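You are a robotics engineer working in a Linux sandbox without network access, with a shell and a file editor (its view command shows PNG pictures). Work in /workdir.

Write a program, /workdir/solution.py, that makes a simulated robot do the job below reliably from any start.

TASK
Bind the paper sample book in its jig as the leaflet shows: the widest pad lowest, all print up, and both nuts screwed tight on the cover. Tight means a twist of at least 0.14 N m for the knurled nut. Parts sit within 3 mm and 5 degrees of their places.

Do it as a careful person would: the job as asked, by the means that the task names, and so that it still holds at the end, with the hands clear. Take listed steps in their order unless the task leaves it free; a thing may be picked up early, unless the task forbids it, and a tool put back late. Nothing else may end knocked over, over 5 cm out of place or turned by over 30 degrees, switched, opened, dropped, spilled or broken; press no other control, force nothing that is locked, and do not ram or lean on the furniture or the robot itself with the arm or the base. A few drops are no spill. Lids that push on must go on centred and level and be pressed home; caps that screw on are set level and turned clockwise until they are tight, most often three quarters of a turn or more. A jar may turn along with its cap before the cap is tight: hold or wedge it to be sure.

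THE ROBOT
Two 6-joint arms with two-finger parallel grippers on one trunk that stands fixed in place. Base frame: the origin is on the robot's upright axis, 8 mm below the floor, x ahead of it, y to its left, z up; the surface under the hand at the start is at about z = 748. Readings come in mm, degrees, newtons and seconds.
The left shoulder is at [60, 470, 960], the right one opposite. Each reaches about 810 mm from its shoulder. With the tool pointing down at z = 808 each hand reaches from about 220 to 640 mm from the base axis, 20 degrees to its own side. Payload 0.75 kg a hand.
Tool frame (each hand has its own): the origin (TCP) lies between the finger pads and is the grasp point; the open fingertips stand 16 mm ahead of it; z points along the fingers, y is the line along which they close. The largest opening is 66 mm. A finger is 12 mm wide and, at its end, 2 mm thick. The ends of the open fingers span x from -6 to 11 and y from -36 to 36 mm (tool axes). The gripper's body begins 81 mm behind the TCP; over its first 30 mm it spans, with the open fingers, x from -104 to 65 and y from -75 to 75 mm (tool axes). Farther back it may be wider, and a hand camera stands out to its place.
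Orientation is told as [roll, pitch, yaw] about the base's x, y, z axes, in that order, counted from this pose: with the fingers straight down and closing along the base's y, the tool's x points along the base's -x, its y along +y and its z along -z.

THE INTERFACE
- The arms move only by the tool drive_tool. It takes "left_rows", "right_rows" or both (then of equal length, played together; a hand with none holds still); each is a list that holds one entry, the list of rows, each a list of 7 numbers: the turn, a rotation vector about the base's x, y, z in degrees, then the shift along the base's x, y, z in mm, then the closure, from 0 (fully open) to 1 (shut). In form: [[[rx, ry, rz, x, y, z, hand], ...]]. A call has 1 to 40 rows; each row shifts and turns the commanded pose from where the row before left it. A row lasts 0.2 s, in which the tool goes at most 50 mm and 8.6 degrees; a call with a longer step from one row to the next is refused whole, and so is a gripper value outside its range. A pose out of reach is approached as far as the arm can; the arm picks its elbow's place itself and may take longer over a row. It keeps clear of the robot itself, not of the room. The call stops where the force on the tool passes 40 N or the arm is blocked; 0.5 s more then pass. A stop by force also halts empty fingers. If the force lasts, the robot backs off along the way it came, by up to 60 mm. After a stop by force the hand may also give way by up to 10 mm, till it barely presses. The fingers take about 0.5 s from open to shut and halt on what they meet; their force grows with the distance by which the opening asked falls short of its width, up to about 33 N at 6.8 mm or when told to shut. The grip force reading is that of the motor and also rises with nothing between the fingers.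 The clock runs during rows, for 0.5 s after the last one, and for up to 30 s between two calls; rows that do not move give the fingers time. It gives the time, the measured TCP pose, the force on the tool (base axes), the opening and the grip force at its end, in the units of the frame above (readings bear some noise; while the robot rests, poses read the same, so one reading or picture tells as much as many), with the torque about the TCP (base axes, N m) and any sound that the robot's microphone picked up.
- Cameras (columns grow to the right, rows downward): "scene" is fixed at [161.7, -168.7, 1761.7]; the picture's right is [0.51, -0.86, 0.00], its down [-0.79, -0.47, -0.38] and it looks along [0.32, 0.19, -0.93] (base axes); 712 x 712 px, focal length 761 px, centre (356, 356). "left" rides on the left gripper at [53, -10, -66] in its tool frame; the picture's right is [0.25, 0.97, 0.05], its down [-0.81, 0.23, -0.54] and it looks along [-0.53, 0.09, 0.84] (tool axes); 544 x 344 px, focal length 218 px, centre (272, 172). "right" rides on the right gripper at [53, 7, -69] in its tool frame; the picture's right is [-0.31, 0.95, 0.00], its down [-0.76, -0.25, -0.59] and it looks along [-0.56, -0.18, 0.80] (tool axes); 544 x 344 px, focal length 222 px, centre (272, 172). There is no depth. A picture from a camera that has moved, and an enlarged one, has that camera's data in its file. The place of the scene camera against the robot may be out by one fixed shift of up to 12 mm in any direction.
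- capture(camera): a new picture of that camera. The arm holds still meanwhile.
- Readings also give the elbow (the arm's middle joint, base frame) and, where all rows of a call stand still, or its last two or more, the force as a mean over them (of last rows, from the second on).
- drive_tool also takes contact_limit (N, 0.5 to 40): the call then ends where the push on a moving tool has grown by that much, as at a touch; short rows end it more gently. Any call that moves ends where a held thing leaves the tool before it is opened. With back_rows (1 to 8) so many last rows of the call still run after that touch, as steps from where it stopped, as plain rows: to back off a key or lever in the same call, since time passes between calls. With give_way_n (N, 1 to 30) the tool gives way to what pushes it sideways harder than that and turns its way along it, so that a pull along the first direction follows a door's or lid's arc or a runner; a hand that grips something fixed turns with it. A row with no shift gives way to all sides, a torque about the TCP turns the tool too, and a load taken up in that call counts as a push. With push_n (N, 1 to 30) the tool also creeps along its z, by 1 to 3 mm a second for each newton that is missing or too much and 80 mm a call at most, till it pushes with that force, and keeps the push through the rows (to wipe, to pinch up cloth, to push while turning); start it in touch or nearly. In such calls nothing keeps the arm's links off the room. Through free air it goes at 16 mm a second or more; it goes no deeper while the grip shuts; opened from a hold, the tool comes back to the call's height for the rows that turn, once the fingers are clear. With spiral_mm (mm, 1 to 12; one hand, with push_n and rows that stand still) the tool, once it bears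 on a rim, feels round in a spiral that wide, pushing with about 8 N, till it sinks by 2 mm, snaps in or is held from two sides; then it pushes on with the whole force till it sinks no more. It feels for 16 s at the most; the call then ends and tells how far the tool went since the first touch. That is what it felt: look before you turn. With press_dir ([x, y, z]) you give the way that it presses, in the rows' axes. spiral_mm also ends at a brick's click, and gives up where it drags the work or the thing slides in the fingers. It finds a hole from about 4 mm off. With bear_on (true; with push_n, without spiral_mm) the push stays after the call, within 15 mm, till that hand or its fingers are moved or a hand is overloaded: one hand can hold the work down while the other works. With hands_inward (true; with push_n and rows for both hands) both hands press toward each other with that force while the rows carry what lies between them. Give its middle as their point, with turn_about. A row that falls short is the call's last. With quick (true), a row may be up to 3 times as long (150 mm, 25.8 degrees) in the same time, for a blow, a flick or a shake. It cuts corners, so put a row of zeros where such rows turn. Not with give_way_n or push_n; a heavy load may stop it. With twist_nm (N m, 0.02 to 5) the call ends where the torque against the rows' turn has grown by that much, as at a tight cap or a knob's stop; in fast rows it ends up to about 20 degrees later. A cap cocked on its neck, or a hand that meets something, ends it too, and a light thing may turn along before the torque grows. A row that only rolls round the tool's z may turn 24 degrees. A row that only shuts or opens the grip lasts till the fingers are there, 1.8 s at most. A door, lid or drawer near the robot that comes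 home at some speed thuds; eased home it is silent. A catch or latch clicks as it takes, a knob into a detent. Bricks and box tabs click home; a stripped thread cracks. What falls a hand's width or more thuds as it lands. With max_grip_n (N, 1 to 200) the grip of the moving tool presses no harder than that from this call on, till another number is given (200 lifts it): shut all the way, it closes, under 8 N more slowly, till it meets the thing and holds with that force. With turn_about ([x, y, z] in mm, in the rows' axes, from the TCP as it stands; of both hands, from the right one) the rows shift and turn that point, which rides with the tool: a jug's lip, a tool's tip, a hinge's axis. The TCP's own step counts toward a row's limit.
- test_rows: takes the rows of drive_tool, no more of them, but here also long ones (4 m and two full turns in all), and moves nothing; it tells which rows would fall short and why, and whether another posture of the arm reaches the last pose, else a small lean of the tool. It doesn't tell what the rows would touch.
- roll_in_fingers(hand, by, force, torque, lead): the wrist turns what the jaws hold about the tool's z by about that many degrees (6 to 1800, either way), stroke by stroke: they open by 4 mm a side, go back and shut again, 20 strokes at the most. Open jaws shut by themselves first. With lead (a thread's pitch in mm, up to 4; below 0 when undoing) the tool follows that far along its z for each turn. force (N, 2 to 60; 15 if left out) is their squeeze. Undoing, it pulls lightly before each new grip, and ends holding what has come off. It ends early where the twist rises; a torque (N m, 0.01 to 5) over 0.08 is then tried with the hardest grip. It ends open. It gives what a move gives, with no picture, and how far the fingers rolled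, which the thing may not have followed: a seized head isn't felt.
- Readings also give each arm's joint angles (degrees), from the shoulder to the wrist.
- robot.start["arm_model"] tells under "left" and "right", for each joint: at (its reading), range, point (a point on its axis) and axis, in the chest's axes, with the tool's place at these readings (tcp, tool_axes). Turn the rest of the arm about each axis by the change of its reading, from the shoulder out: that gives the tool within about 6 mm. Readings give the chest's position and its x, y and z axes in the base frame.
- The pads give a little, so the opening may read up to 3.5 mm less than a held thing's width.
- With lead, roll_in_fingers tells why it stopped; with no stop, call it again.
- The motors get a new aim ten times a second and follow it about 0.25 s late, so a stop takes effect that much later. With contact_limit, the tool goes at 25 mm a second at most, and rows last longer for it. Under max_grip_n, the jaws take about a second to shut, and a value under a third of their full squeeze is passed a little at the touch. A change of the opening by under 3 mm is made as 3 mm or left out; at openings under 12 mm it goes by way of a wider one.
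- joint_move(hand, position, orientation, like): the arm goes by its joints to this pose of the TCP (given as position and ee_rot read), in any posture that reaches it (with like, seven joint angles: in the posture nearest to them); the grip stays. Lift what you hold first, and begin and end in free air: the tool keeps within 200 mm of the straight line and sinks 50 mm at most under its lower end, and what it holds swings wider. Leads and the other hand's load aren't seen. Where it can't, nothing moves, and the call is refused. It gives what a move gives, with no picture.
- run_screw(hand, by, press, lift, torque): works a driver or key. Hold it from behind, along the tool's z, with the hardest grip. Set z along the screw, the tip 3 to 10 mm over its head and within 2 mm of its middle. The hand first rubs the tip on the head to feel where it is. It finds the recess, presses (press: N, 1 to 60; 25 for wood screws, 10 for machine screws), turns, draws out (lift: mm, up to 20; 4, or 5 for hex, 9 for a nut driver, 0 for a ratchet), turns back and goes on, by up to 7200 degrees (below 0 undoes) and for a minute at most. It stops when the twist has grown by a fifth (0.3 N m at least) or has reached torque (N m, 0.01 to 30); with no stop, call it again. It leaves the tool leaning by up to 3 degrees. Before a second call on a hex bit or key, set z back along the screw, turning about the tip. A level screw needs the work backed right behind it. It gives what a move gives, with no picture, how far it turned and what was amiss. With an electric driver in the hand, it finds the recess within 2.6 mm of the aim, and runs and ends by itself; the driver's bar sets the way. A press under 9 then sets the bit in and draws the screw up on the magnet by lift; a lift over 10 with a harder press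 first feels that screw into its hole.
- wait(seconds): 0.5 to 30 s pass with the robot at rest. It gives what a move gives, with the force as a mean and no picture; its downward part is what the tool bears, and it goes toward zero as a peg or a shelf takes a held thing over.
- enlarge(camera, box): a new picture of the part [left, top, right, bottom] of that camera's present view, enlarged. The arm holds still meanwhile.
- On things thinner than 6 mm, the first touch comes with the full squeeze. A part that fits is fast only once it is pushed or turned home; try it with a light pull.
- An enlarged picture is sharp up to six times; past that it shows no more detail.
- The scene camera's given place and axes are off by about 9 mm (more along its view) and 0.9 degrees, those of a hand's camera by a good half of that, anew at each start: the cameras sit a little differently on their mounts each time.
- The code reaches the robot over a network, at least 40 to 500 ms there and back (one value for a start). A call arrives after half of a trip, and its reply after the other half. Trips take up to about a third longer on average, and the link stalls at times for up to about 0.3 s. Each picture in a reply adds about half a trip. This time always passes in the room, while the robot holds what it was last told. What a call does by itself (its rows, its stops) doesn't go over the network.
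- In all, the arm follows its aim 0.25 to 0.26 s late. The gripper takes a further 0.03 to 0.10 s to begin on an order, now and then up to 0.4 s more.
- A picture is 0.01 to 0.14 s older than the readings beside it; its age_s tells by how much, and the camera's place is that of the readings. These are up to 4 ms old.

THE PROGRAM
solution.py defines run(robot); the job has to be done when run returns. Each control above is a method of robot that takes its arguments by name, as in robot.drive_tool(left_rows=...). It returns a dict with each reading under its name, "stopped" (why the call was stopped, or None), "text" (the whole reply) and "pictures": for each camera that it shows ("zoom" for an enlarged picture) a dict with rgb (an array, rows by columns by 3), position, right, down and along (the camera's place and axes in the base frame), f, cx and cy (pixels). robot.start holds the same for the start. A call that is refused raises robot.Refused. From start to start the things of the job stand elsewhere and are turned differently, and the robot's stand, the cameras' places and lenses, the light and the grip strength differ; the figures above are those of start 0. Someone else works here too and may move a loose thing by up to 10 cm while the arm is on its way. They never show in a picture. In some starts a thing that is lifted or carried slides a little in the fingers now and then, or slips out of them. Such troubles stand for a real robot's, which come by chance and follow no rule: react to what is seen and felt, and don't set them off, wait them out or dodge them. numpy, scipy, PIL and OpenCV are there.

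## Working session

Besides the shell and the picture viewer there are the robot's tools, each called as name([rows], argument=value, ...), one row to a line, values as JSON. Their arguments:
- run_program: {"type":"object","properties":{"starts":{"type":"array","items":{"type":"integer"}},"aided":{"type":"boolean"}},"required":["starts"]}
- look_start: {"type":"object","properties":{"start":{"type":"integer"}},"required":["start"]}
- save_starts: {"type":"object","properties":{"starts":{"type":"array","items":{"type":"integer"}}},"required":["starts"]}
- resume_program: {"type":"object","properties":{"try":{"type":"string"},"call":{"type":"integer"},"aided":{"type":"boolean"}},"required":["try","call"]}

Start 0 reads:
clock: 0.0
left_position: [338.2, 104.3, 1035.2]
left_ee_rot: [0.6, 0.5, -0.1]
left_force: [0.3, -0.1, 0.2]
left_torque: [-0.01, -0.01, 0.0]
left_opening: 66.0
left_gripper_force: 0.1
left_joint angles: [52.7, 20.9, 0.0, 66.0, 0.1, 93.9, 52.6]
left_elbow: [158.8, 340.0, 1218.9]
right_position: [325.9, -138.8, 1010.7]
right_ee_rot: [-0.6, 0.5, 0.1]
right_force: [0.3, -0.2, 0.5]
right_torque: [-0.03, -0.03, 0.0]
right_opening: 66.0
right_gripper_force: 0.0
right_joint angles: [51.2, 13.6, 0.0, 81.5, 0.1, 85.6, 51.0]
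right_elbow: [141.0, -370.1, 1237.1]
chest position: [0.1, 0.1, 960.1]
chest axes: [[1.0, 0.0, 0.0], [0.0, 1.0, 0.0], [0.0, 0.0, 1.0]]
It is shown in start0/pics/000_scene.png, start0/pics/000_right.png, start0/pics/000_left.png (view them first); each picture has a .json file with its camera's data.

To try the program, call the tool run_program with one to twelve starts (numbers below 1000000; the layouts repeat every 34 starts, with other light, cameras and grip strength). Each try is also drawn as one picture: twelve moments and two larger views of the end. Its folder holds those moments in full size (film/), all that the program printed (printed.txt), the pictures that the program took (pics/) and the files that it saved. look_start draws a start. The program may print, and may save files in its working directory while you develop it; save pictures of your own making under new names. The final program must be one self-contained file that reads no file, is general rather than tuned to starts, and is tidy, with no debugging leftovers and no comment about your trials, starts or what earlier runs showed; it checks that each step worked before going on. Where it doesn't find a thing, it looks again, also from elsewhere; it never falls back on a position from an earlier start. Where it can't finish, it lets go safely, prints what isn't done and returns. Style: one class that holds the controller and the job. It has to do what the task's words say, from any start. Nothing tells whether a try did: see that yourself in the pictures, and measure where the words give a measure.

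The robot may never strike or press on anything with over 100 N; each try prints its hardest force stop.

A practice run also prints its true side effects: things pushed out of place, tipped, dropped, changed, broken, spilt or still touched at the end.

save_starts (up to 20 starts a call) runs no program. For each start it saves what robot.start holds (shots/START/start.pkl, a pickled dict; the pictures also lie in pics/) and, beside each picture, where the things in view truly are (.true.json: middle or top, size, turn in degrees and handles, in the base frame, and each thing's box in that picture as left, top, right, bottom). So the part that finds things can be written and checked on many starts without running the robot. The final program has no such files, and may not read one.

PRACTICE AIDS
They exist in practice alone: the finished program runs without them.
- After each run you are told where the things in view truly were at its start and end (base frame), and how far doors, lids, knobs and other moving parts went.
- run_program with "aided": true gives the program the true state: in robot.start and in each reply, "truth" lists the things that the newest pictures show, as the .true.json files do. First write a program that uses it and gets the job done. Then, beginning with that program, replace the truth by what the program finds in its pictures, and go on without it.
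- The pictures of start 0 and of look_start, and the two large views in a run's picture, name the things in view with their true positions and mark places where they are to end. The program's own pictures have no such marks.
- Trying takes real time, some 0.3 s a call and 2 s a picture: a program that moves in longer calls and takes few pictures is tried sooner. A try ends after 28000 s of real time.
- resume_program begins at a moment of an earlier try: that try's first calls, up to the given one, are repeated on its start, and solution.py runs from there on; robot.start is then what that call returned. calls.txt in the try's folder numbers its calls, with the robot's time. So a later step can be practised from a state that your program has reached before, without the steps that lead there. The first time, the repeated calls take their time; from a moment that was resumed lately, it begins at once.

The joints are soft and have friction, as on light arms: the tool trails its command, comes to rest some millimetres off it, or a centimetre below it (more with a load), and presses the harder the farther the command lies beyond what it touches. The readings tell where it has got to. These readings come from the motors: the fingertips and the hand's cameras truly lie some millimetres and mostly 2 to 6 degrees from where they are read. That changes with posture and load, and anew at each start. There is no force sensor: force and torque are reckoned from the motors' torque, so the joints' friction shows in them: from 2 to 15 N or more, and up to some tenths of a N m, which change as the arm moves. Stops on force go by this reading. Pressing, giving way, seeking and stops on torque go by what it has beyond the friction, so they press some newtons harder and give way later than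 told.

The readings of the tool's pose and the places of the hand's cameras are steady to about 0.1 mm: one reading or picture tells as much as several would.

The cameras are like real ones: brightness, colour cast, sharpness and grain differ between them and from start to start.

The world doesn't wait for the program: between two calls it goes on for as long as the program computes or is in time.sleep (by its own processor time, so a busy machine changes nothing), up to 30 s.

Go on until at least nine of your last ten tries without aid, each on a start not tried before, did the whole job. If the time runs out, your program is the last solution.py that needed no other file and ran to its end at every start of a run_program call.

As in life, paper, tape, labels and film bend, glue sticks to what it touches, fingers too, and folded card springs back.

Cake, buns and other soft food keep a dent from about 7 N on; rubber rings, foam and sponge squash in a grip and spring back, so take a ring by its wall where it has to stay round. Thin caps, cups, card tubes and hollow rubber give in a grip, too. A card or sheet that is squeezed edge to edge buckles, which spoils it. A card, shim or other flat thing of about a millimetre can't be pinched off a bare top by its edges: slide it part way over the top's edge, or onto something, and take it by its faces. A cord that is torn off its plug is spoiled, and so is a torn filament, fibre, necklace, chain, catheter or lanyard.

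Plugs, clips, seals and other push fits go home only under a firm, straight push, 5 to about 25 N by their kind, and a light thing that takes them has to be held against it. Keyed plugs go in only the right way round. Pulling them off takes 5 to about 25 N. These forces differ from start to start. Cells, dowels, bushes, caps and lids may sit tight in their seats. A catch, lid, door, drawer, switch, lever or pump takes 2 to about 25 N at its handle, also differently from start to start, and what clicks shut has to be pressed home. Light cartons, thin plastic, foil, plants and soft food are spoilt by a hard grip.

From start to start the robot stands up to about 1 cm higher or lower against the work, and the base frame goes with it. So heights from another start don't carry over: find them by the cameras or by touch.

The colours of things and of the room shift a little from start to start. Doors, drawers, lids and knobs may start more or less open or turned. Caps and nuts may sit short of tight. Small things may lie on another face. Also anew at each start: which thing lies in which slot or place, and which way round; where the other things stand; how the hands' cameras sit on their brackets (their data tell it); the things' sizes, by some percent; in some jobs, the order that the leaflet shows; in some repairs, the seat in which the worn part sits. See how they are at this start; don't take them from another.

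```bash
cd /workdir; ls -laR . | head -60; cat start0/pics/*.json; nproc; free -g; python3 -c "import cv2, scipy, numpy, sys; print(cv2.__version__, scipy.__version__, numpy.__version__, sys.version)"
```

```text
.:
total 16
drwxr-xr-x  4 agent agent 4096 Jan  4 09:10 .
drwxr-xr-x 22 root  root  4096 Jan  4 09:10 ..
drwxr-xr-x  2 agent agent 4096 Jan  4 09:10 pics
drwxr-xr-x  3 agent agent 4096 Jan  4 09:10 start0

./pics:
total 8
drwxr-xr-x 2 agent agent 4096 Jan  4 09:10 .
drwxr-xr-x 4 agent agent 4096 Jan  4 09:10 ..

./start0:
total 12
drwxr-xr-x 3 agent agent 4096 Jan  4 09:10 .
drwxr-xr-x 4 agent agent 4096 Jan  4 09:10 ..
drwxr-xr-x 2 agent agent 4096 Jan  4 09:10 pics

./start0/pics:
total 1352
drwxr-xr-x 2 agent agent   4096 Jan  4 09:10 .
drwxr-xr-x 3 agent agent   4096 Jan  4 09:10 ..
-rw-r--r-- 1 agent agent    196 Jan  1  1970 000_left.json
-rw-r--r-- 1 agent agent 304386 Jan  1  1970 000_left.png
-rw-r--r-- 1 agent agent    197 Jan  1  1970 000_right.json
-rw-r--r-- 1 agent agent 256998 Jan  1  1970 000_right.png
-rw-r--r-- 1 agent agent    197 Jan  1  1970 000_scene.json
-rw-r--r-- 1 agent agent 794954 Jan  1  1970 000_scene.png
{"position": [286.3, 93.2, 1102.0], "right": [-0.2457, 0.9686, -0.0375], "down": [0.8139, 0.2272, 0.5346], "along": [0.5264, 0.1008, -0.8442], "f": 217.6, "cx": 272.0, "cy": 172.0, "age_s": 0.037}{"position": [271.9, -130.4, 1081.0], "right": [0.309, 0.951, -0.0123], "down": [0.7704, -0.2428, 0.5895], "along": [0.5577, -0.1916, -0.8077], "f": 222.4, "cx": 272.0, "cy": 172.0, "age_s": 0.056}{"position": [161.7, -168.7, 1761.7], "right": [0.5124, -0.8587, 0.0], "down": [-0.7949, -0.4743, -0.3784], "along": [0.3249, 0.1939, -0.9256], "f": 761.0, "cx": 356.0, "cy": 356.0, "age_s": 0.073}2
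               total        used        free      shared  buff/cache   available
Mem:               3           0           3           0           0           3
Swap:              0           0           0
4.12.0 1.16.1 2.3.5 3.13.15 (main, Aug  5 2026, 12:25:43) [GCC 15.3.0]
```

View /workdir/start0/pics/000_scene.png

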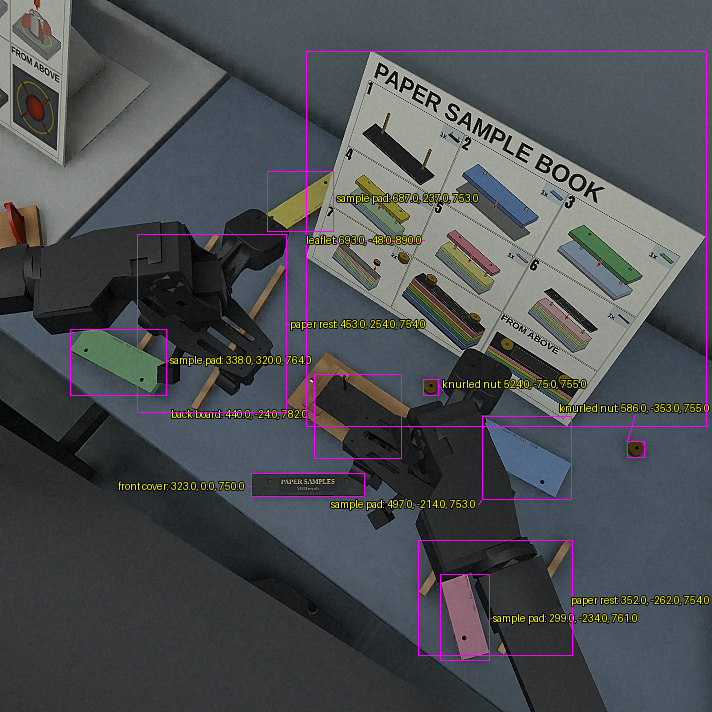

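View /workdir/start0/pics/000_right.png

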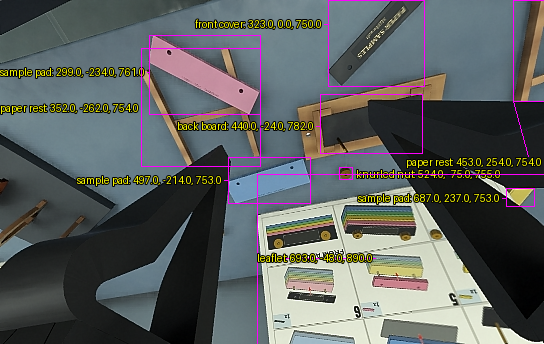

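View /workdir/start0/pics/000_left.png

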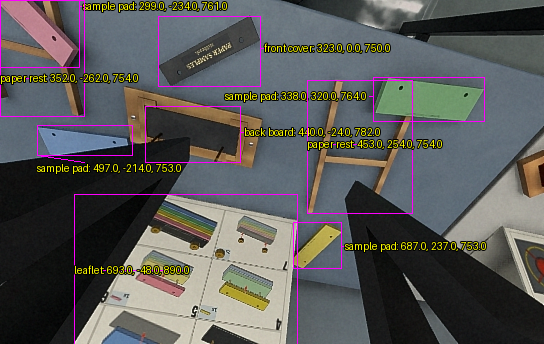

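save_starts(starts=[0,1,2,3,4,5,6,7,8,9,10,11,12,13,14,15,16,17,18,19])

```text
shots/0: start.pkl, pics/000_scene.true.json, pics/000_right.true.json, pics/000_left.true.json
shots/1: start.pkl, pics/000_scene.true.json, pics/000_right.true.json, pics/000_left.true.json
shots/2: start.pkl, pics/000_scene.true.json, pics/000_right.true.json, pics/000_left.true.json
shots/3: start.pkl, pics/000_scene.true.json, pics/000_right.true.json, pics/000_left.true.json
shots/4: start.pkl, pics/000_scene.true.json, pics/000_right.true.json, pics/000_left.true.json
shots/5: start.pkl, pics/000_scene.true.json, pics/000_right.true.json, pics/000_left.true.json
shots/6: start.pkl, pics/000_scene.true.json, pics/000_right.true.json, pics/000_left.true.json
shots/7: start.pkl, pics/000_scene.true.json, pics/000_right.true.json, pics/000_left.true.json
shots/8: start.pkl, 
shots/9: start.pkl, pics/000_scene.true.json, pics/000_right.true.json, pics/000_left.true.json
shots/10: start.pkl, pics/000_scene.true.json, pics/000_right.true.json, pics/000_left.true.json
shots/11: start.pkl, pics/000_scene.true.json, pics/000_right.true.json, pics/000_left.true.json
shots/12: start.pkl, pics/000_scene.true.json, pics/000_right.true.json, pics/000_left.true.json
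shots/13: start.pkl, pics/000_scene.true.json, pics/000_right.true.json, pics/000_left.true.json
shots/14: start.pkl, pics/000_scene.true.json, pics/000_right.true.json, pics/000_left.true.json
shots/15: start.pkl, pics/000_scene.true.json, pics/000_right.true.json, pics/000_left.true.json
shots/16: start.pkl, pics/000_scene.true.json, pics/000_right.true.json, pics/000_left.true.json
shots/17: start.pkl, pics/000_scene.true.json, pics/000_right.true.json, pics/000_left.true.json
shots/18: start.pkl, pics/000_scene.true.json, pics/000_right.true.json, pics/000_left.true.json
shots/19: start.pkl, pics/000_scene.true.json, pics/000_right.true.json, pics/000_left.true.json
```

save_starts(starts=[20,21,22,23,24,25,26,27,28,29,30,31,32,33])

```text
shots/20: start.pkl, pics/000_scene.true.json, pics/000_right.true.json, pics/000_left.true.json
shots/21: start.pkl, pics/000_scene.true.json, pics/000_right.true.json, pics/000_left.true.json
shots/22: start.pkl, pics/000_scene.true.json, pics/000_right.true.json, pics/000_left.true.json
shots/23: start.pkl, pics/000_scene.true.json, pics/000_right.true.json, pics/000_left.true.json
shots/24: start.pkl, pics/000_scene.true.json, pics/000_right.true.json, pics/000_left.true.json
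shots/25: start.pkl, pics/000_scene.true.json, pics/000_right.true.json, pics/000_left.true.json
shots/26: start.pkl, pics/000_scene.true.json, pics/000_right.true.json, pics/000_left.true.json
shots/27: start.pkl, pics/000_scene.true.json, pics/000_right.true.json, pics/000_left.true.json
shots/28: start.pkl, pics/000_scene.true.json, pics/000_right.true.json, pics/000_left.true.json
shots/29: start.pkl, pics/000_scene.true.json, pics/000_right.true.json, pics/000_left.true.json
shots/30: start.pkl, pics/000_scene.true.json, pics/000_right.true.json, pics/000_left.true.json
shots/31: start.pkl, pics/000_scene.true.json, pics/000_right.true.json, pics/000_left.true.json
shots/32: start.pkl, pics/000_scene.true.json, pics/000_right.true.json, pics/000_left.true.json
shots/33: start.pkl, pics/000_scene.true.json, pics/000_right.true.json, pics/000_left.true.json
```

```bash
cd /workdir; cat shots/0/pics/000_scene.true.json; echo; ls -R shots/8 shots/0; python3 -c "
import pickle
d=pickle.load(open('shots/0/start.pkl','rb'))
for k,v in d.items():
    if k=='pictures':
        for c,p in v.items(): print(c,{a:(b if a!='rgb' else b.shape) for a,b in p.items()})
    else: print(k,v)
d=pickle.load(open('shots/8/start.pkl','rb'))
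print(d.keys()); print(d.get('text'))
"
```

```text
{"time_s": 0.0, "things": [{"name": "sample pad", "centre": [497.0, -214.0, 753.0], "size": [149.0, 52.0, 9.0], "yaw": 90.0, "tilt": 0, "foot_top_z": [748.0, 757.0], "box": [482, 416, 571, 499]}, {"name": "sample pad", "centre": [338.0, 320.0, 764.0], "size": [149.0, 47.0, 9.0], "yaw": 91.0, "tilt": 8, "foot_top_z": [748.0, 779.0], "box": [70, 329, 166, 395]}, {"name": "sample pad", "centre": [687.0, 237.0, 753.0], "size": [149.0, 41.0, 9.0], "yaw": -22.0, "tilt": 0, "foot_top_z": [748.0, 757.0], "box": [267, 171, 333, 231]}, {"name": "sample pad", "centre": [299.0, -234.0, 761.0], "size": [149.0, 35.0, 9.0], "yaw": 44.0, "tilt": 7, "foot_top_z": [748.0, 774.0], "box": [440, 574, 489, 660]}, {"name": "front cover", "centre": [323.0, 0.0, 750.0], "size": [149.0, 30.0, 4.0], "yaw": -59.0, "tilt": 0, "foot_top_z": [748.0, 752.0], "box": [251, 473, 364, 496]}, {"name": "knurled nut", "centre": [586.0, -353.0, 755.0], "size": [21.0, 21.0, 13.0], "yaw": 63.0, "tilt": 0, "foot_top_z": [748.0, 761.0], "box": [627, 441, 644, 457]}, {"name": "knurled nut", "centre": [524.0, -75.0, 755.0], "size": [21.0, 21.0, 13.0], "yaw": 2.0, "tilt": 0, "foot_top_z": [748.0, 761.0], "box": [423, 379, 438, 395]}, {"name": "paper rest", "centre": [352.0, -262.0, 754.0], "size": [125.0, 164.0, 12.0], "yaw": -96.0, "tilt": 0, "foot_top_z": [748.0, 760.0], "box": [418, 540, 572, 655]}, {"name": "back board", "centre": [440.0, -24.0, 782.0], "size": [149.0, 52.0, 52.0], "yaw": -96.0, "tilt": 0, "foot_top_z": [756.0, 808.0], "box": [314, 374, 401, 458]}, {"name": "paper rest", "centre": [453.0, 254.0, 754.0], "size": [125.0, 249.0, 12.0], "yaw": -87.0, "tilt": 180, "foot_top_z": [748.0, 760.0], "box": [137, 234, 286, 412]}, {"name": "leaflet", "centre":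 [693.0, -48.0, 890.0], "size": [448.0, 205.0, 283.0], "yaw": -96.0, "tilt": 0, "foot_top_z": [748.0, 1031.0], "box": [306, 51, 706, 426]}]}
shots/0:
pics
start.pkl

shots/0/pics:
000_left.json
000_left.png
000_left.true.json
000_right.json
000_right.png
000_right.true.json
000_scene.json
000_scene.png
000_scene.true.json

shots/8:
pics
start.pkl

shots/8/pics:
000_left.json
000_left.png
000_right.json
000_right.png
000_scene.json
000_scene.png
stopped None
text clock: 0.0
left_position: [338.2, 104.3, 1035.2]
left_ee_rot: [0.6, 0.5, -0.1]
left_force: [0.3, -0.1, 0.2]
left_torque: [-0.01, -0.01, 0.0]
left_opening: 66.0
left_gripper_force: 0.1
left_joint angles: [52.7, 20.9, 0.0, 66.0, 0.1, 93.9, 52.6]
left_elbow: [158.8, 340.0, 1218.9]
right_position: [325.9, -138.8, 1010.7]
right_ee_rot: [-0.6, 0.5, 0.1]
right_force: [0.3, -0.2, 0.5]
right_torque: [-0.03, -0.03, 0.0]
right_opening: 66.0
right_gripper_force: 0.0
right_joint angles: [51.2, 13.6, 0.0, 81.5, 0.1, 85.6, 51.0]
right_elbow: [141.0, -370.1, 1237.1]
chest position: [0.1, 0.1, 960.1]
chest axes: [[1.0, 0.0, 0.0], [0.0, 1.0, 0.0], [0.0, 0.0, 1.0]]
clock 0.0
left_position [338.2, 104.3, 1035.2]
left_ee_rot [0.6, 0.5, -0.1]
left_force [0.3, -0.1, 0.2]
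left_torque [-0.01, -0.01, 0.0]
left_opening 66.0
left_gripper_force 0.1
left_joint angles [52.7, 20.9, 0.0, 66.0, 0.1, 93.9, 52.6]
left_elbow [158.8, 340.0, 1218.9]
right_position [325.9, -138.8, 1010.7]
right_ee_rot [-0.6, 0.5, 0.1]
right_force [0.3, -0.2, 0.5]
right_torque [-0.03, -0.03, 0.0]
right_opening 66.0
right_gripper_force 0.0
right_joint angles [51.2, 13.6, 0.0, 81.5, 0.1, 85.6, 51.0]
right_elbow [141.0, -370.1, 1237.1]
chest position [0.1, 0.1, 960.1]
chest axes [[1.0, 0.0, 0.0], [0.0, 1.0, 0.0], [0.0, 0.0, 1.0]]
scene {'position': array([ 161.7, -168.7, 1761.7]), 'right': array([ 0.5124, -0.8587,  0.    ]), 'down': array([-0.7949, -0.4743, -0.3784]), 'along': array([ 0.3249,  0.1939, -0.9256]), 'f': 761.0, 'cx': 356.0, 'cy': 356.0, 'age_s': 0.073, 'rgb': (712, 712, 3)}
right {'position': array([ 271.9, -130.4, 1081. ]), 'right': array([ 0.309 ,  0.951 , -0.0123]), 'down': array([ 0.7704, -0.2428,  0.5895]), 'along': array([ 0.5577, -0.1916, -0.8077]), 'f': 222.4, 'cx': 272.0, 'cy': 172.0, 'age_s': 0.056, 'rgb': (344, 544, 3)}
left {'position': array([ 286.3,   93.2, 1102. ]), 'right': array([-0.2457,  0.9686, -0.0375]), 'down': array([0.8139, 0.2272, 0.5346]), 'along': array([ 0.5264,  0.1008, -0.8442]), 'f': 217.6, 'cx': 272.0, 'cy': 172.0, 'age_s': 0.037, 'rgb': (344, 544, 3)}
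arm_model {'left': {'at': [52.72, 20.94, 0.0, 66.03, 0.08, 93.85, 52.58], 'range': [[-175.0, 175.0], [-104.0, 70.0], [0.0, 0.0], [2.0, 178.0], [-175.0, 175.0], [-105.0, 126.0], [-175.0, 175.0]], 'point': [[60.0, 470.0, -48.0], [60.0, 470.0, 0.0], [60.0, 470.0, 0.0], [158.6, 340.4, 258.9], [279.6, 181.5, 269.5], [340.1, 102.1, 274.7], [339.1, 103.2, 170.0]], 'axis': [[0.0, 0.0, -1.0], [0.7957, 0.6057, 0.0], [0.0, 0.0, 0.0], [0.7957, 0.6057, 0.0], [-0.6049, 0.7946, -0.0528], [0.7957, 0.6056, -0.0014], [0.0098, -0.0105, 0.9999]], 'slides': [False, False, False, False, False, False, False], 'tcp': [338.2, 104.2, 75.0], 'tool_axes': [[-1.0, 0.0017, 0.0091], [0.0018, 0.9999, 0.0105], [-0.009, 0.0105, -0.9999]]}, 'right': {'at': [51.22, 13.64, 0.0, 81.53, 0.08, 85.63, 51.04], 'range': [[-175.0, 175.0], [-104.0, 70.0], [0.0, 0.0], [2.0, 178.0], [-175.0, 175.0], [-105.0, 126.0], [-175.0, 175.0]], 'point': [[60.0, -470.0, -48.1], [60.0, -470.0, 0.0], [60.0, -470.0, 0.0], [140.6, -369.7, 277.5], [265.3, -214.4, 259.5], [327.7, -136.8, 250.5], [326.6, -137.8, 145.7]], 'axis': [[0.0, 0.0, 1.0], [-0.7796, 0.6263, 0.0], [0.0, 0.0, 0.0], [-0.7796, 0.6263, 0.0], [0.6237, 0.7764, -0.0901], [-0.7795, 0.6264, 0.0014], [-0.0098, -0.01, -0.9999]], 'slides': [False, False, False, False, False, False, False], 'tcp': [325.8, -138.8, 50.7], 'tool_axes': [[-1.0, -0.0022, 0.009], [-0.0023, 0.9999, -0.0099], [-0.009, -0.01, -0.9999]]}}
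dict_keys(['stopped', 'text', 'clock', 'left_position', 'left_ee_rot', 'left_force', 'left_torque', 'left_opening', 'left_gripper_force', 'left_joint angles', 'left_elbow', 'right_position', 'right_ee_rot', 'right_force', 'right_torque', 'right_opening', 'right_gripper_force', 'right_joint angles', 'right_elbow', 'chest position', 'chest axes', 'pictures', 'arm_model'])
clock: 0.0
left_position: [319.0, 154.5, 1030.2]
left_ee_rot: [0.6, 0.5, 0.0]
left_force: [-0.2, 0.0, 0.6]
left_torque: [-0.03, 0.06, -0.01]
left_opening: 65.9
left_gripper_force: 0.0
left_joint angles: [50.6, 10.1, 0.0, 82.8, 0.0, 87.9, 50.6]
left_elbow: [131.0, 384.0, 1245.0]
right_position: [276.4, -90.1, 1053.6]
right_ee_rot: [-0.7, 0.3, 0.0]
right_force: [0.6, 0.2, 0.0]
right_torque: [-0.01, 0.06, 0.03]
right_opening: 65.9
right_gripper_force: 0.1
right_joint angles: [60.4, 16.2, 0.0, 69.6, 0.0, 95.0, 60.3]
right_elbow: [130.3, -348.0, 1230.9]
chest position: [0.1, 0.2, 960.0]
chest axes: [[1.0, 0.0, 0.0], [0.0, 1.0, 0.0], [0.0, 0.0, 1.0]]
```

```bash
cd /workdir; cat > tools_truth.py <<'E'
import json,glob,sys
for s in range(34):
    th={}
    for f in sorted(glob.glob(f'shots/{s}/pics/*.true.json')):
        for t in json.load(open(f))['things']:
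            th[(t['name'],tuple(t['centre']))]=t
    print('--',s)
    for k,t in sorted(th.items(), key=lambda kv:(kv[0][0],-kv[1]['size'][1])):
        print('  ',t['name'],t['centre'],t['size'],t['yaw'],t['tilt'],t['foot_top_z'], {a:b for a,b in t.items() if a not in('name','centre','size','yaw','tilt','foot_top_z','box')} or '')
E
python3 tools_truth.py | sed 's/\.0//g'
python3 -c "
from PIL import Image
for k in range(3):
    W=Image.new('RGB',(2000,1500))
    for i in range(12):
        s=k*12+i
        if s<34: W.paste(Image.open(f'shots/{s}/pics/000_scene.png').resize((500,500),Image.LANCZOS),((i%4)*500,(i//4)*500))
    W.save(f'pics/m{k}.png')
"
```

```text
-- 0
   back board [440, -24, 782] [149, 52, 52] -96 0 [756, 808] 
   front cover [323, 0, 750] [149, 30, 4] -59 0 [748, 752] 
   knurled nut [586, -353, 755] [21, 21, 13] 63 0 [748, 761] 
   knurled nut [524, -75, 755] [21, 21, 13] 2 0 [748, 761] 
   leaflet [693, -48, 890] [448, 205, 283] -96 0 [748, 1031] 
   paper rest [453, 254, 754] [125, 249, 12] -87 180 [748, 760] 
   paper rest [352, -262, 754] [125, 164, 12] -96 0 [748, 760] 
   sample pad [497, -214, 753] [149, 52, 9] 90 0 [748, 757] 
   sample pad [338, 320, 764] [149, 47, 9] 91 8 [748, 779] 
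   sample pad [687, 237, 753] [149, 41, 9] -22 0 [748, 757] 
   sample pad [299, -234, 761] [149, 35, 9] 44 7 [748, 774] 
-- 1
   back board [458, -42, 769] [149, 52, 52] -92 0 [743, 795] 
   front cover [598, 215, 737] [149, 30, 4] -91 0 [736, 739] 
   knurled nut [520, -120, 742] [20, 20, 13] 36 0 [736, 749] 
   knurled nut [599, -284, 742] [20, 20, 13] 79 0 [736, 749] 
   paper rest [447, 204, 742] [126, 253, 13] -92 0 [736, 748] 
   paper rest [383, -284, 741] [123, 161, 12] -92 0 [736, 747] 
   sample pad [332, -96, 740] [149, 52, 9] 32 0 [736, 745] 
   sample pad [327, 98, 748] [149, 47, 9] 97 6 [736, 761] 
   sample pad [545, 198, 753] [149, 41, 9] 77 0 [748, 758] 
   sample pad [519, -370, 740] [149, 35, 9] 107 0 [736, 745] 
-- 2
   back board [438, -33, 778] [157, 55, 55] -95 0 [751, 806] 
   front cover [400, 305, 745] [157, 31, 4] 143 0 [743, 747] 
   knurled nut [286, -11, 750] [22, 22, 14] 45 0 [743, 757] 
   knurled nut [346, -421, 750] [22, 22, 14] -142 0 [743, 757] 
   paper rest [468, 249, 749] [134, 268, 13] 57 180 [743, 756] 
   paper rest [351, -271, 749] [128, 168, 13] -95 0 [743, 755] 
   sample pad [537, -62, 748] [157, 55, 10] 91 0 [743, 753] 
   sample pad [348, 102, 752] [157, 49, 10] -2 11 [743, 762] 
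   sample pad [521, 130, 760] [157, 43, 10] 136 19 [743, 776] 
   sample pad [537, -332, 748] [157, 37, 10] 10 0 [743, 753] 
-- 3
   back board [418, 93, 769] [158, 55, 55] -88 0 [741, 796] 
   front cover [424, 347, 744] [158, 32, 4] -103 6 [733, 754] 
   knurled nut [522, -147, 740] [22, 22, 14] -107 0 [733, 747] 
   knurled nut [480, 168, 740] [22, 22, 14] -73 0 [733, 747] 
   leaflet [672, 101, 874] [444, 204, 281] -88 0 [733, 1014] 
   paper rest [411, 379, 739] [139, 277, 11] -73 0 [733, 745] 
   paper rest [393, -141, 739] [134, 176, 12] -85 0 [733, 745] 
   sample pad [376, -207, 750] [158, 55, 10] -14 0 [745, 755] 
   sample pad [316, 365, 744] [158, 49, 10] 40 7 [733, 756] 
   sample pad [580, 401, 745] [158, 43, 10] -150 10 [733, 756] 
   sample pad [558, -284, 738] [158, 38, 10] -102 0 [733, 743] 
-- 4
   back board [409, -25, 766] [148, 52, 52] -88 0 [740, 792] 
   front cover [390, 260, 746] [148, 30, 4] 98 0 [744, 748] 
   knurled nut [249, 47, 739] [20, 20, 13] -15 0 [733, 746] 
   knurled nut [289, -19, 739] [20, 20, 13] -79 0 [733, 746] 
   leaflet [662, -14, 872] [443, 203, 280] -88 0 [733, 1012] 
   paper rest [385, 260, 738] [139, 277, 12] -82 0 [733, 744] 
   paper rest [346, -313, 738] [131, 171, 11] -69 180 [733, 744] 
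   sample pad [506, -236, 737] [148, 52, 9] -80 0 [733, 742] 
   sample pad [259, 258, 749] [148, 46, 9] -89 0 [744, 753] 
   sample pad [518, 303, 745] [148, 41, 9] -87 6 [733, 758] 
   sample pad [302, -180, 737] [148, 35, 9] -19 0 [733, 742] 
-- 5
   back board [482, 94, 780] [156, 55, 55] -92 0 [752, 807] 
   front cover [552, 157, 750] [156, 31, 4] 92 15 [744, 756] 
   knurled nut [292, -151, 751] [22, 22, 14] 17 0 [744, 758] 
   knurled nut [491, -81, 751] [22, 22, 14] -35 0 [744, 758] 
   paper rest [475, 376, 750] [126, 253, 12] -94 0 [744, 756] 
   paper rest [488, -209, 750] [139, 182, 12] -116 0 [744, 757] 
   sample pad [485, -271, 761] [156, 55, 10] -140 8 [744, 778] 
   sample pad [392, 320, 761] [156, 49, 10] 86 0 [756, 766] 
   sample pad [522, 293, 758] [156, 43, 10] -159 10 [744, 772] 
   sample pad [370, 100, 749] [156, 37, 10] 79 0 [744, 754] 
-- 6
   back board [443, 0, 783] [157, 55, 55] -97 0 [756, 811] 
   front cover [401, -247, 761] [157, 31, 4] 79 5 [752, 770] 
   knurled nut [541, -84, 755] [22, 22, 14] 92 0 [748, 762] 
   leaflet [686, -32, 882] [424, 195, 268] -97 0 [748, 1016] 
   paper rest [393, -285, 754] [127, 253, 13] -98 0 [748, 761] 
   paper rest [434, 307, 754] [137, 179, 12] -106 0 [748, 760] 
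   sample pad [304, -300, 762] [157, 55, 10] 124 7 [748, 777] 
   sample pad [482, 256, 763] [157, 49, 10] 113 6 [750, 775] 
   sample pad [564, 335, 753] [157, 43, 10] -128 0 [748, 758] 
   sample pad [290, -116, 762] [157, 37, 10] 83 7 [748, 776] 
-- 7
   back board [462, 41, 774] [154, 54, 54] -91 0 [747, 801] 
   front cover [546, -44, 741] [154, 31, 4] 77 0 [739, 743] 
   knurled nut [391, 6, 746] [21, 21, 13] 143 0 [739, 752] 
   knurled nut [606, -271, 746] [21, 21, 13] 52 0 [739, 752] 
   leaflet [722, 27, 873] [424, 195, 268] -92 0 [739, 1007] 
   paper rest [448, 324, 745] [135, 271, 13] -88 0 [739, 752] 
   paper rest [429, -216, 745] [131, 172, 11] -125 0 [739, 750] 
   sample pad [342, 39, 744] [154, 54, 10] 61 0 [739, 749] 
   sample pad [392, 264, 757] [154, 48, 10] 99 0 [752, 762] 
   sample pad [641, 364, 744] [154, 42, 10] -81 0 [739, 749] 
   sample pad [439, -324, 753] [154, 37, 10] -138 7 [739, 767] 
-- 8
-- 9
   back board [455, 34, 770] [154, 54, 54] -87 0 [743, 797] 
   front cover [477, 368, 749] [154, 31, 4] 47 0 [747, 751] 
   knurled nut [540, -82, 742] [21, 21, 14] 132 0 [736, 749] 
   knurled nut [343, -125, 742] [21, 21, 14] -158 0 [736, 749] 
   leaflet [708, 47, 869] [423, 194, 267] -87 0 [736, 1003] 
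   paper rest [460, 313, 741] [126, 252, 11] -122 0 [736, 747] 
   paper rest [421, -214, 742] [136, 177, 12] -72 0 [736, 748] 
   sample pad [676, -300, 741] [154, 54, 10] 126 0 [736, 745] 
   sample pad [542, 193, 750] [154, 48, 10] -111 23 [736, 763] 
   sample pad [322, 82, 741] [154, 42, 10] 79 0 [736, 745] 
   sample pad [407, -144, 753] [154, 37, 10] 82 4 [743, 762] 
-- 10
   back board [408, 75, 776] [150, 53, 53] -87 0 [750, 803] 
   front cover [391, 360, 754] [150, 30, 4] 47 7 [743, 765] 
   knurled nut [484, -80, 749] [21, 21, 13] -127 0 [743, 756] 
   knurled nut [536, 87, 749] [21, 21, 13] 111 0 [743, 756] 
   leaflet [672, 74, 872] [408, 187, 258] -88 0 [743, 1000] 
   paper rest [400, 316, 748] [132, 263, 11] -106 0 [743, 754] 
   paper rest [360, -185, 749] [128, 168, 13] -92 0 [743, 755] 
   rocket fin [229, 702, 773] [51, 12, 49] -93 0 [748, 797] 
   rocket fin [175, 705, 773] [51, 12, 49] -93 0 [748, 797] 
   sample pad [353, -139, 759] [150, 53, 9] 140 9 [743, 774] 
   sample pad [288, 369, 759] [150, 47, 9] -84 0 [754, 763] 
   sample pad [579, 381, 753] [150, 41, 9] 12 6 [743, 764] 
   sample pad [302, 59, 747] [150, 36, 9] -88 0 [743, 752] 
-- 11
   back board [413, 14, 774] [160, 56, 56] -93 0 [746, 802] 
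   front cover [409, 294, 751] [160, 32, 4] -88 0 [749, 753] 
   knurled nut [512, 98, 745] [22, 22, 14] -41 0 [738, 752] 
   knurled nut [640, -223, 745] [22, 22, 14] -123 0 [738, 752] 
   leaflet [656, 46, 878] [445, 204, 281] -93 0 [738, 1019] 
   paper rest [402, 297, 744] [125, 250, 11] -91 0 [738, 749] 
   paper rest [323, -244, 744] [138, 180, 12] -89 180 [738, 750] 
   sample pad [354, -201, 755] [160, 56, 10] -57 8 [738, 771] 
   sample pad [461, 371, 753] [160, 50, 10] -88 7 [738, 768] 
   sample pad [299, 33, 743] [160, 44, 10] -95 0 [738, 748] 
   sample pad [481, -303, 743] [160, 38, 10] 103 0 [738, 748] 
-- 12
   back board [510, 10, 782] [159, 56, 56] -92 0 [754, 810] 
   front cover [368, 53, 748] [159, 32, 4] 98 0 [746, 750] 
   knurled nut [422, -106, 753] [22, 22, 14] 133 0 [746, 760] 
   knurled nut [422, 27, 753] [22, 22, 14] 79 0 [746, 760] 
   paper rest [503, 282, 752] [129, 258, 12] -100 0 [746, 758] 
   paper rest [455, -290, 752] [122, 159, 12] -117 0 [746, 758] 
   sample pad [417, -226, 761] [159, 56, 10] -143 7 [746, 777] 
   sample pad [405, 231, 762] [159, 50, 10] -50 9 [746, 779] 
   sample pad [597, 209, 763] [159, 44, 10] 94 0 [758, 768] 
   sample pad [592, -164, 751] [159, 38, 10] 82 0 [746, 756] 
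-- 13
   back board [474, -12, 780] [154, 54, 54] -93 0 [753, 807] 
   front cover [359, 52, 748] [154, 31, 4] -60 0 [746, 749] 
   knurled nut [428, -376, 752] [21, 21, 13] -9 0 [746, 759] 
   knurled nut [344, -137, 752] [21, 21, 13] 38 0 [746, 759] 
   leaflet [714, -65, 882] [432, 198, 273] -91 0 [746, 1019] 
   paper rest [527, 269, 752] [125, 249, 13] -89 0 [746, 758] 
   paper rest [399, -253, 751] [139, 181, 12] -93 0 [746, 757] 
   sample pad [355, -236, 762] [154, 54, 10] -85 0 [757, 767] 
   sample pad [368, 280, 758] [154, 48, 10] 43 6 [746, 770] 
   sample pad [669, 313, 757] [154, 42, 10] -158 20 [746, 769] 
   sample pad [651, -362, 750] [154, 37, 10] -14 0 [746, 755] 
-- 14
   back board [473, 84, 766] [152, 53, 53] -84 0 [739, 792] 
   dinosaur skull [487, -593, 761] [89, 19, 47] -51 0 [738, 785] 
   front cover [561, 12, 733] [152, 30, 4] 80 0 [732, 735] 
   horn piece [551, -671, 766] [48, 6, 58] -51 0 [738, 795] 
   knurled nut [642, -197, 738] [21, 21, 13] 154 0 [732, 745] 
   knurled nut [593, -121, 738] [21, 21, 13] 1 0 [732, 745] 
   large leg frame [652, -508, 798] [103, 6, 121] -51 0 [738, 859] 
   leaflet [722, 119, 871] [442, 203, 279] -83 0 [732, 1011] 
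   leg holder [582, -565, 740] [202, 232, 16] -51 0 [732, 748] 
   neck frill [558, -585, 778] [92, 6, 81] -51 0 [738, 818] 
   paper rest [436, 344, 737] [126, 251, 12] -97 0 [732, 743] 
   sample pad [417, -177, 747] [152, 53, 9] -138 15 [734, 760] 
   sample pad [343, 295, 748] [152, 47, 9] -31 0 [743, 753] 
   sample pad [520, 397, 748] [152, 42, 9] -134 0 [743, 753] 
   sample pad [403, -43, 741] [152, 36, 9] 13 4 [732, 751] 
   small leg frame [605, -546, 793] [81, 6, 110] -51 0 [738, 848] 
-- 15
   back board [489, 77, 783] [159, 56, 56] -89 0 [755, 811] 
   front cover [563, 320, 758] [159, 32, 4] 121 7 [747, 770] 
   knurled nut [612, -200, 754] [22, 22, 14] 48 0 [747, 761] 
   knurled nut [580, -263, 754] [22, 22, 14] 3 0 [747, 761] 
   paper rest [440, 337, 753] [132, 265, 11] -80 0 [747, 759] 
   paper rest [440, -220, 754] [129, 169, 12] -138 0 [748, 760] 
   sample pad [378, 60, 752] [159, 56, 10] -79 0 [747, 757] 
   sample pad [418, 396, 764] [159, 50, 10] 49 0 [759, 769] 
   sample pad [376, 227, 759] [159, 44, 10] -10 13 [747, 771] 
   sample pad [585, -26, 752] [159, 38, 10] 93 0 [747, 757] 
-- 16
   back board [491, -1, 774] [160, 56, 56] -85 0 [746, 802] 
   front cover [455, 267, 750] [160, 32, 4] -62 7 [738, 762] 
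   knurled nut [590, -56, 745] [22, 22, 14] -92 0 [738, 752] 
   knurled nut [525, -354, 745] [22, 22, 14] 124 0 [738, 752] 
   paper rest [423, 219, 744] [133, 266, 12] -81 0 [738, 750] 
   paper rest [446, -251, 744] [138, 180, 12] -85 0 [738, 750] 
   sample pad [616, -315, 743] [160, 56, 10] 116 0 [738, 748] 
   sample pad [361, 104, 751] [160, 50, 10] 108 6 [738, 764] 
   sample pad [556, 311, 750] [160, 44, 10] -67 20 [738, 762] 
   sample pad [376, -82, 743] [160, 38, 10] 131 0 [738, 748] 
-- 17
   back board [470, -31, 771] [157, 55, 55] -84 0 [743, 798] 
   front cover [421, 172, 748] [157, 31, 4] -90 9 [735, 761] 
   knurled nut [638, -367, 742] [22, 22, 14] 38 0 [735, 749] 
   knurled nut [568, 47, 742] [22, 22, 14] -18 0 [735, 749] 
   leaflet [722, -4, 873] [437, 201, 276] -84 0 [735, 1012] 
   paper rest [422, 267, 741] [126, 251, 11] -136 0 [735, 746] 
   paper rest [482, -257, 741] [130, 170, 13] -107 0 [735, 748] 
   sample pad [505, -415, 740] [157, 55, 10] 12 0 [735, 745] 
   sample pad [349, -11, 744] [157, 49, 10] 55 3 [735, 753] 
   sample pad [518, 188, 748] [157, 43, 10] 84 6 [735, 760] 
   sample pad [500, -260, 753] [157, 37, 10] -159 0 [748, 758] 
-- 18
   back board [463, -39, 783] [157, 55, 55] -95 0 [756, 811] 
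   front cover [449, 184, 761] [157, 31, 4] 62 0 [759, 763] 
   knurled nut [340, -80, 755] [22, 22, 14] -155 0 [748, 762] 
   knurled nut [390, -46, 755] [22, 22, 14] -108 0 [748, 762] 
   leaflet [716, -65, 882] [423, 194, 267] -96 0 [748, 1015] 
   paper rest [464, 243, 754] [127, 255, 11] -106 0 [748, 760] 
   paper rest [422, -315, 754] [122, 160, 12] -129 0 [748, 760] 
   sample pad [474, -384, 759] [157, 55, 10] 102 13 [748, 770] 
   sample pad [362, -41, 765] [157, 49, 10] -79 9 [748, 782] 
   sample pad [407, 337, 763] [157, 43, 10] 51 7 [748, 778] 
   sample pad [320, -231, 753] [157, 37, 10] 59 0 [748, 758] 
-- 19
   back board [494, 32, 783] [159, 56, 56] -88 0 [755, 810] 
   dinosaur skull [399, -579, 775] [85, 18, 46] -92 0 [753, 798] 
   front cover [360, 51, 749] [159, 32, 4] 104 0 [747, 751] 
   knurled nut [558, -262, 754] [22, 22, 14] -126 0 [747, 761] 
   knurled nut [584, -129, 754] [22, 22, 14] 171 0 [747, 761] 
   paper rest [478, 266, 753] [127, 254, 13] -103 0 [747, 759] 
   paper rest [439, -215, 753] [128, 168, 13] -88 0 [747, 760] 
   sample pad [443, -136, 760] [159, 56, 10] 2 18 [747, 773] 
   sample pad [343, 328, 752] [159, 50, 10] -59 0 [747, 757] 
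   sample pad [508, 294, 762] [159, 44, 10] -156 7 [749, 775] 
   sample pad [482, -320, 760] [159, 38, 10] -75 6 [747, 774] 
-- 20
   back board [452, -49, 779] [149, 52, 52] -97 0 [753, 805] 
   front cover [551, 66, 756] [149, 30, 4] -90 6 [746, 767] 
   knurled nut [330, -32, 752] [20, 20, 13] -24 0 [746, 759] 
   knurled nut [381, -28, 752] [20, 20, 13] -54 0 [746, 759] 
   leaflet [692, -129, 889] [453, 208, 286] -96 0 [746, 1032] 
   paper rest [466, 181, 752] [124, 248, 12] -102 0 [746, 758] 
   paper rest [372, -267, 752] [130, 170, 12] -97 0 [746, 758] 
   sample pad [468, -277, 750] [149, 52, 9] -168 0 [746, 755] 
   sample pad [442, 217, 760] [149, 47, 9] 146 8 [749, 771] 
   sample pad [639, 238, 750] [149, 41, 9] 161 0 [746, 755] 
   sample pad [404, -431, 750] [149, 35, 9] -14 0 [746, 755] 
-- 21
   back board [416, 77, 775] [154, 54, 54] -88 0 [748, 802] 
   front cover [360, 354, 753] [154, 31, 4] -102 5 [744, 762] 
   knurled nut [502, 186, 747] [21, 21, 14] -94 0 [740, 754] 
   knurled nut [620, -190, 747] [21, 21, 14] 77 0 [740, 754] 
   leaflet [669, 36, 867] [401, 184, 253] -92 0 [740, 993] 
   paper rest [361, 315, 746] [134, 268, 12] -89 0 [740, 753] 
   paper rest [375, -224, 746] [135, 177, 12] -169 0 [740, 752] 
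   sample pad [474, -235, 752] [154, 54, 10] -85 14 [740, 763] 
   sample pad [321, 404, 755] [154, 48, 10] -104 7 [740, 769] 
   sample pad [491, 434, 745] [154, 42, 10] -13 0 [740, 750] 
   sample pad [293, 42, 745] [154, 37, 10] 72 0 [740, 750] 
-- 22
   back board [454, 59, 776] [149, 52, 52] -94 0 [750, 802] 
   dinosaur skull [351, -513, 774] [95, 20, 51] -113 0 [749, 800] 
   front cover [458, 302, 754] [149, 30, 4] -88 5 [746, 763] 
   knurled nut [327, 151, 749] [20, 20, 13] 125 0 [742, 755] 
   knurled nut [382, -59, 749] [20, 20, 13] -41 0 [742, 755] 
   paper rest [459, 327, 749] [125, 251, 13] -113 0 [742, 755] 
   paper rest [526, -199, 749] [130, 169, 13] -126 0 [742, 755] 
   sample pad [564, -291, 759] [149, 52, 9] -41 28 [742, 775] 
   sample pad [356, 352, 760] [149, 46, 9] 79 0 [755, 764] 
   sample pad [546, 277, 760] [149, 41, 9] -104 0 [755, 764] 
   sample pad [331, -37, 747] [149, 35, 9] 99 0 [742, 752] 
-- 23
   back board [468, 37, 778] [151, 53, 53] -87 0 [752, 804] 
   front cover [412, 392, 757] [151, 30, 4] 129 0 [755, 759] 
   knurled nut [319, -18, 751] [21, 21, 13] -114 0 [744, 757] 
   knurled nut [585, 135, 751] [21, 21, 13] -121 0 [744, 757] 
   paper rest [422, 334, 750] [125, 251, 11] -71 0 [744, 756] 
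   paper rest [412, -195, 750] [138, 180, 12] -91 0 [744, 756] 
   sample pad [371, -169, 752] [151, 53, 9] 3 2 [744, 759] 
   sample pad [332, 324, 760] [151, 47, 9] 126 0 [755, 765] 
   sample pad [353, 51, 749] [151, 41, 9] -51 0 [744, 754] 
   sample pad [556, -152, 749] [151, 36, 9] -109 0 [744, 754] 
-- 24
   back board [472, -44, 768] [149, 52, 52] -94 0 [742, 794] 
   front cover [528, 128, 750] [149, 30, 4] 147 0 [748, 751] 
   knurled nut [580, -190, 741] [20, 20, 13] 76 0 [735, 748] 
   knurled nut [567, -37, 741] [20, 20, 13] 21 0 [735, 748] 
   leaflet [725, -62, 860] [395, 181, 250] -94 0 [735, 985] 
   paper rest [467, 210, 741] [137, 273, 13] -105 0 [735, 748] 
   paper rest [440, -285, 741] [134, 175, 12] -83 0 [735, 747] 
   sample pad [465, -296, 751] [149, 52, 9] 110 0 [747, 756] 
   sample pad [428, 282, 752] [149, 47, 9] 73 0 [748, 757] 
   sample pad [622, 298, 739] [149, 41, 9] 115 0 [735, 744] 
   sample pad [619, -404, 739] [149, 35, 9] -78 0 [735, 744] 
-- 25
   back board [466, -23, 776] [150, 53, 53] -92 0 [750, 802] 
   front cover [303, 237, 744] [150, 30, 4] -98 0 [742, 746] 
   knurled nut [536, -25, 749] [21, 21, 13] 170 0 [742, 755] 
   knurled nut [561, 85, 749] [21, 21, 13] 159 0 [742, 755] 
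   leaflet [720, -34, 867] [394, 181, 249] -92 0 [742, 991] 
   paper rest [488, 252, 748] [130, 259, 12] -116 0 [742, 754] 
   paper rest [407, -293, 748] [138, 180, 12] -132 180 [742, 754] 
   sample pad [450, -162, 757] [150, 53, 9] 8 2 [749, 764] 
   sample pad [472, 278, 759] [150, 47, 9] -150 0 [754, 764] 
   sample pad [353, 8, 747] [150, 41, 9] -53 0 [742, 752] 
   sample pad [590, -309, 747] [150, 36, 9] 134 0 [742, 752] 
-- 26
   back board [451, -10, 765] [152, 53, 53] -92 0 [739, 792] 
   dinosaur skull [400, -554, 760] [85, 18, 46] -125 0 [737, 783] 
   front cover [381, 275, 736] [152, 30, 4] 156 2 [731, 741] 
   knurled nut [537, -61, 738] [21, 21, 13] -77 0 [731, 745] 
   knurled nut [679, -261, 738] [21, 21, 13] 134 0 [731, 745] 
   leaflet [698, -2, 864] [421, 193, 266] -87 0 [731, 997] 
   paper rest [422, 281, 737] [135, 271, 13] -97 0 [731, 744] 
   paper rest [366, -255, 737] [137, 180, 11] -89 0 [731, 742] 
   sample pad [419, -314, 747] [152, 53, 10] 82 0 [742, 752] 
   sample pad [330, 32, 736] [152, 48, 10] -68 0 [731, 741] 
   sample pad [586, 304, 745] [152, 42, 10] 150 7 [731, 759] 
   sample pad [298, -196, 747] [152, 36, 10] -59 0 [742, 752] 
-- 27
   back board [428, -84, 770] [151, 53, 53] -95 0 [743, 796] 
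   front cover [391, 226, 744] [151, 30, 4] 137 6 [736, 752] 
   knurled nut [299, -97, 742] [21, 21, 13] -37 0 [736, 749] 
   knurled nut [533, -81, 742] [21, 21, 13] 162 0 [736, 749] 
   large leg frame [458, -646, 804] [106, 6, 124] -45 0 [742, 866] 
   leaflet [676, -129, 864] [406, 186, 256] -96 0 [736, 992] 
   paper rest [414, 110, 742] [121, 241, 11] -94 180 [736, 747] 
   paper rest [336, -336, 742] [128, 167, 13] 81 180 [736, 749] 
   sample pad [333, -390, 754] [151, 53, 9] 161 0 [749, 758] 
   sample pad [632, 185, 741] [151, 47, 9] -111 0 [736, 745] 
   sample pad [517, -211, 741] [151, 41, 9] -92 0 [736, 745] 
   sample pad [496, -417, 741] [151, 36, 9] -99 0 [736, 745] 
   small leg frame [414, -690, 799] [83, 6, 113] -45 0 [742, 855] 
-- 28
   back board [469, 15, 776] [154, 54, 54] -89 0 [749, 803] 
   front cover [491, 221, 756] [154, 31, 4] -38 0 [754, 758] 
   knurled nut [714, -249, 748] [21, 21, 13] 166 0 [741, 755] 
   knurled nut [575, 2, 748] [21, 21, 13] 125 0 [741, 755] 
   leaflet [723, 22, 879] [436, 200, 275] -90 0 [741, 1017] 
   paper rest [444, 247, 748] [131, 262, 12] -88 180 [741, 754] 
   paper rest [431, -234, 747] [126, 165, 12] -87 0 [741, 753] 
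   sample pad [385, -240, 758] [154, 54, 10] 124 0 [753, 763] 
   sample pad [348, -34, 746] [154, 48, 10] -75 0 [741, 751] 
   sample pad [318, 158, 756] [154, 42, 10] -87 7 [741, 771] 
   sample pad [584, -380, 746] [154, 37, 10] -89 0 [741, 751] 
-- 29
   back board [492, -7, 783] [158, 55, 55] -93 0 [755, 811] 
   front cover [482, 224, 762] [158, 32, 4] -89 0 [760, 764] 
   knurled nut [581, -171, 754] [22, 22, 14] 19 0 [748, 761] 
   knurled nut [525, -157, 754] [22, 22, 14] 58 0 [748, 761] 
   paper rest [473, 246, 754] [140, 279, 13] -100 0 [747, 760] 
   paper rest [417, -245, 753] [139, 182, 11] -98 0 [747, 759] 
   sample pad [478, -275, 764] [158, 55, 10] -66 0 [759, 769] 
   sample pad [377, 312, 764] [158, 49, 10] -103 8 [748, 780] 
   sample pad [578, 159, 765] [158, 44, 10] -112 0 [760, 770] 
   sample pad [341, -63, 752] [158, 38, 10] -12 0 [748, 757] 
-- 30
   back board [542, -24, 774] [154, 54, 54] -96 0 [747, 801] 
   front cover [430, -21, 742] [154, 31, 4] 108 0 [740, 744] 
   knurled nut [605, -70, 746] [21, 21, 13] 167 0 [740, 753] 
   knurled nut [540, -182, 746] [21, 21, 13] -30 0 [740, 753] 
   paper rest [515, 268, 745] [121, 242, 11] -100 0 [740, 751] 
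   paper rest [431, -272, 746] [130, 170, 12] -105 0 [740, 752] 
   sample pad [408, -199, 757] [154, 54, 10] -147 0 [752, 762] 
   sample pad [438, 207, 754] [154, 48, 10] 118 7 [740, 768] 
   sample pad [589, 273, 747] [154, 42, 10] -8 1 [740, 753] 
   sample pad [694, -337, 745] [154, 37, 10] -27 0 [740, 749] 
-- 31
   back board [431, -88, 779] [158, 55, 55] -93 0 [751, 806] 
   front cover [432, 238, 756] [158, 32, 4] 117 8 [743, 768] 
   knurled nut [348, -116, 750] [22, 22, 14] -39 0 [743, 757] 
   knurled nut [534, -94, 750] [22, 22, 14] -143 0 [743, 757] 
   leaflet [685, -101, 878] [428, 196, 270] -93 0 [743, 1013] 
   paper rest [408, 163, 749] [133, 266, 11] -86 0 [743, 754] 
   paper rest [407, -351, 749] [128, 168, 11] -84 0 [743, 754] 
   sample pad [662, -430, 748] [158, 55, 10] 34 0 [743, 753] 
   sample pad [298, 213, 759] [158, 49, 10] 93 0 [754, 764] 
   sample pad [550, 114, 757] [158, 44, 10] 98 28 [743, 772] 
   sample pad [429, -281, 758] [158, 38, 10] -168 23 [743, 774] 
-- 32
   back board [449, -20, 778] [159, 56, 56] -92 0 [751, 806] 
   front cover [600, 321, 745] [159, 32, 4] 3 0 [743, 747] 
   knurled nut [527, -336, 750] [22, 22, 14] -19 0 [743, 757] 
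   knurled nut [533, -178, 750] [22, 22, 14] 56 0 [743, 757] 
   paper rest [459, 221, 748] [122, 244, 11] -110 0 [743, 754] 
   paper rest [377, -263, 748] [130, 170, 11] -92 0 [743, 754] 
   sample pad [328, -91, 748] [159, 56, 10] -70 0 [743, 753] 
   sample pad [336, 105, 748] [159, 50, 10] 39 0 [743, 753] 
   sample pad [515, 161, 757] [159, 44, 10] 110 7 [743, 771] 
   sample pad [355, -377, 754] [159, 38, 10] 107 5 [743, 766] 
-- 33
   back board [507, -1, 783] [150, 53, 53] -84 0 [757, 810] 
   front cover [595, 65, 751] [150, 30, 4] -81 0 [749, 753] 
   knurled nut [363, -135, 756] [21, 21, 13] 2 0 [750, 763] 
   knurled nut [341, -62, 756] [21, 21, 13] -130 0 [750, 763] 
   paper rest [492, 269, 756] [137, 273, 12] -53 0 [749, 762] 
   paper rest [524, -250, 756] [126, 164, 12] -39 180 [749, 762] 
   sample pad [607, -248, 766] [150, 53, 9] -55 9 [750, 783] 
   sample pad [390, 125, 762] [150, 47, 9] -10 11 [749, 775] 
   sample pad [638, 325, 761] [150, 41, 9] -149 20 [750, 772] 
   sample pad [467, -316, 754] [150, 36, 9] -121 0 [750, 759] 
```

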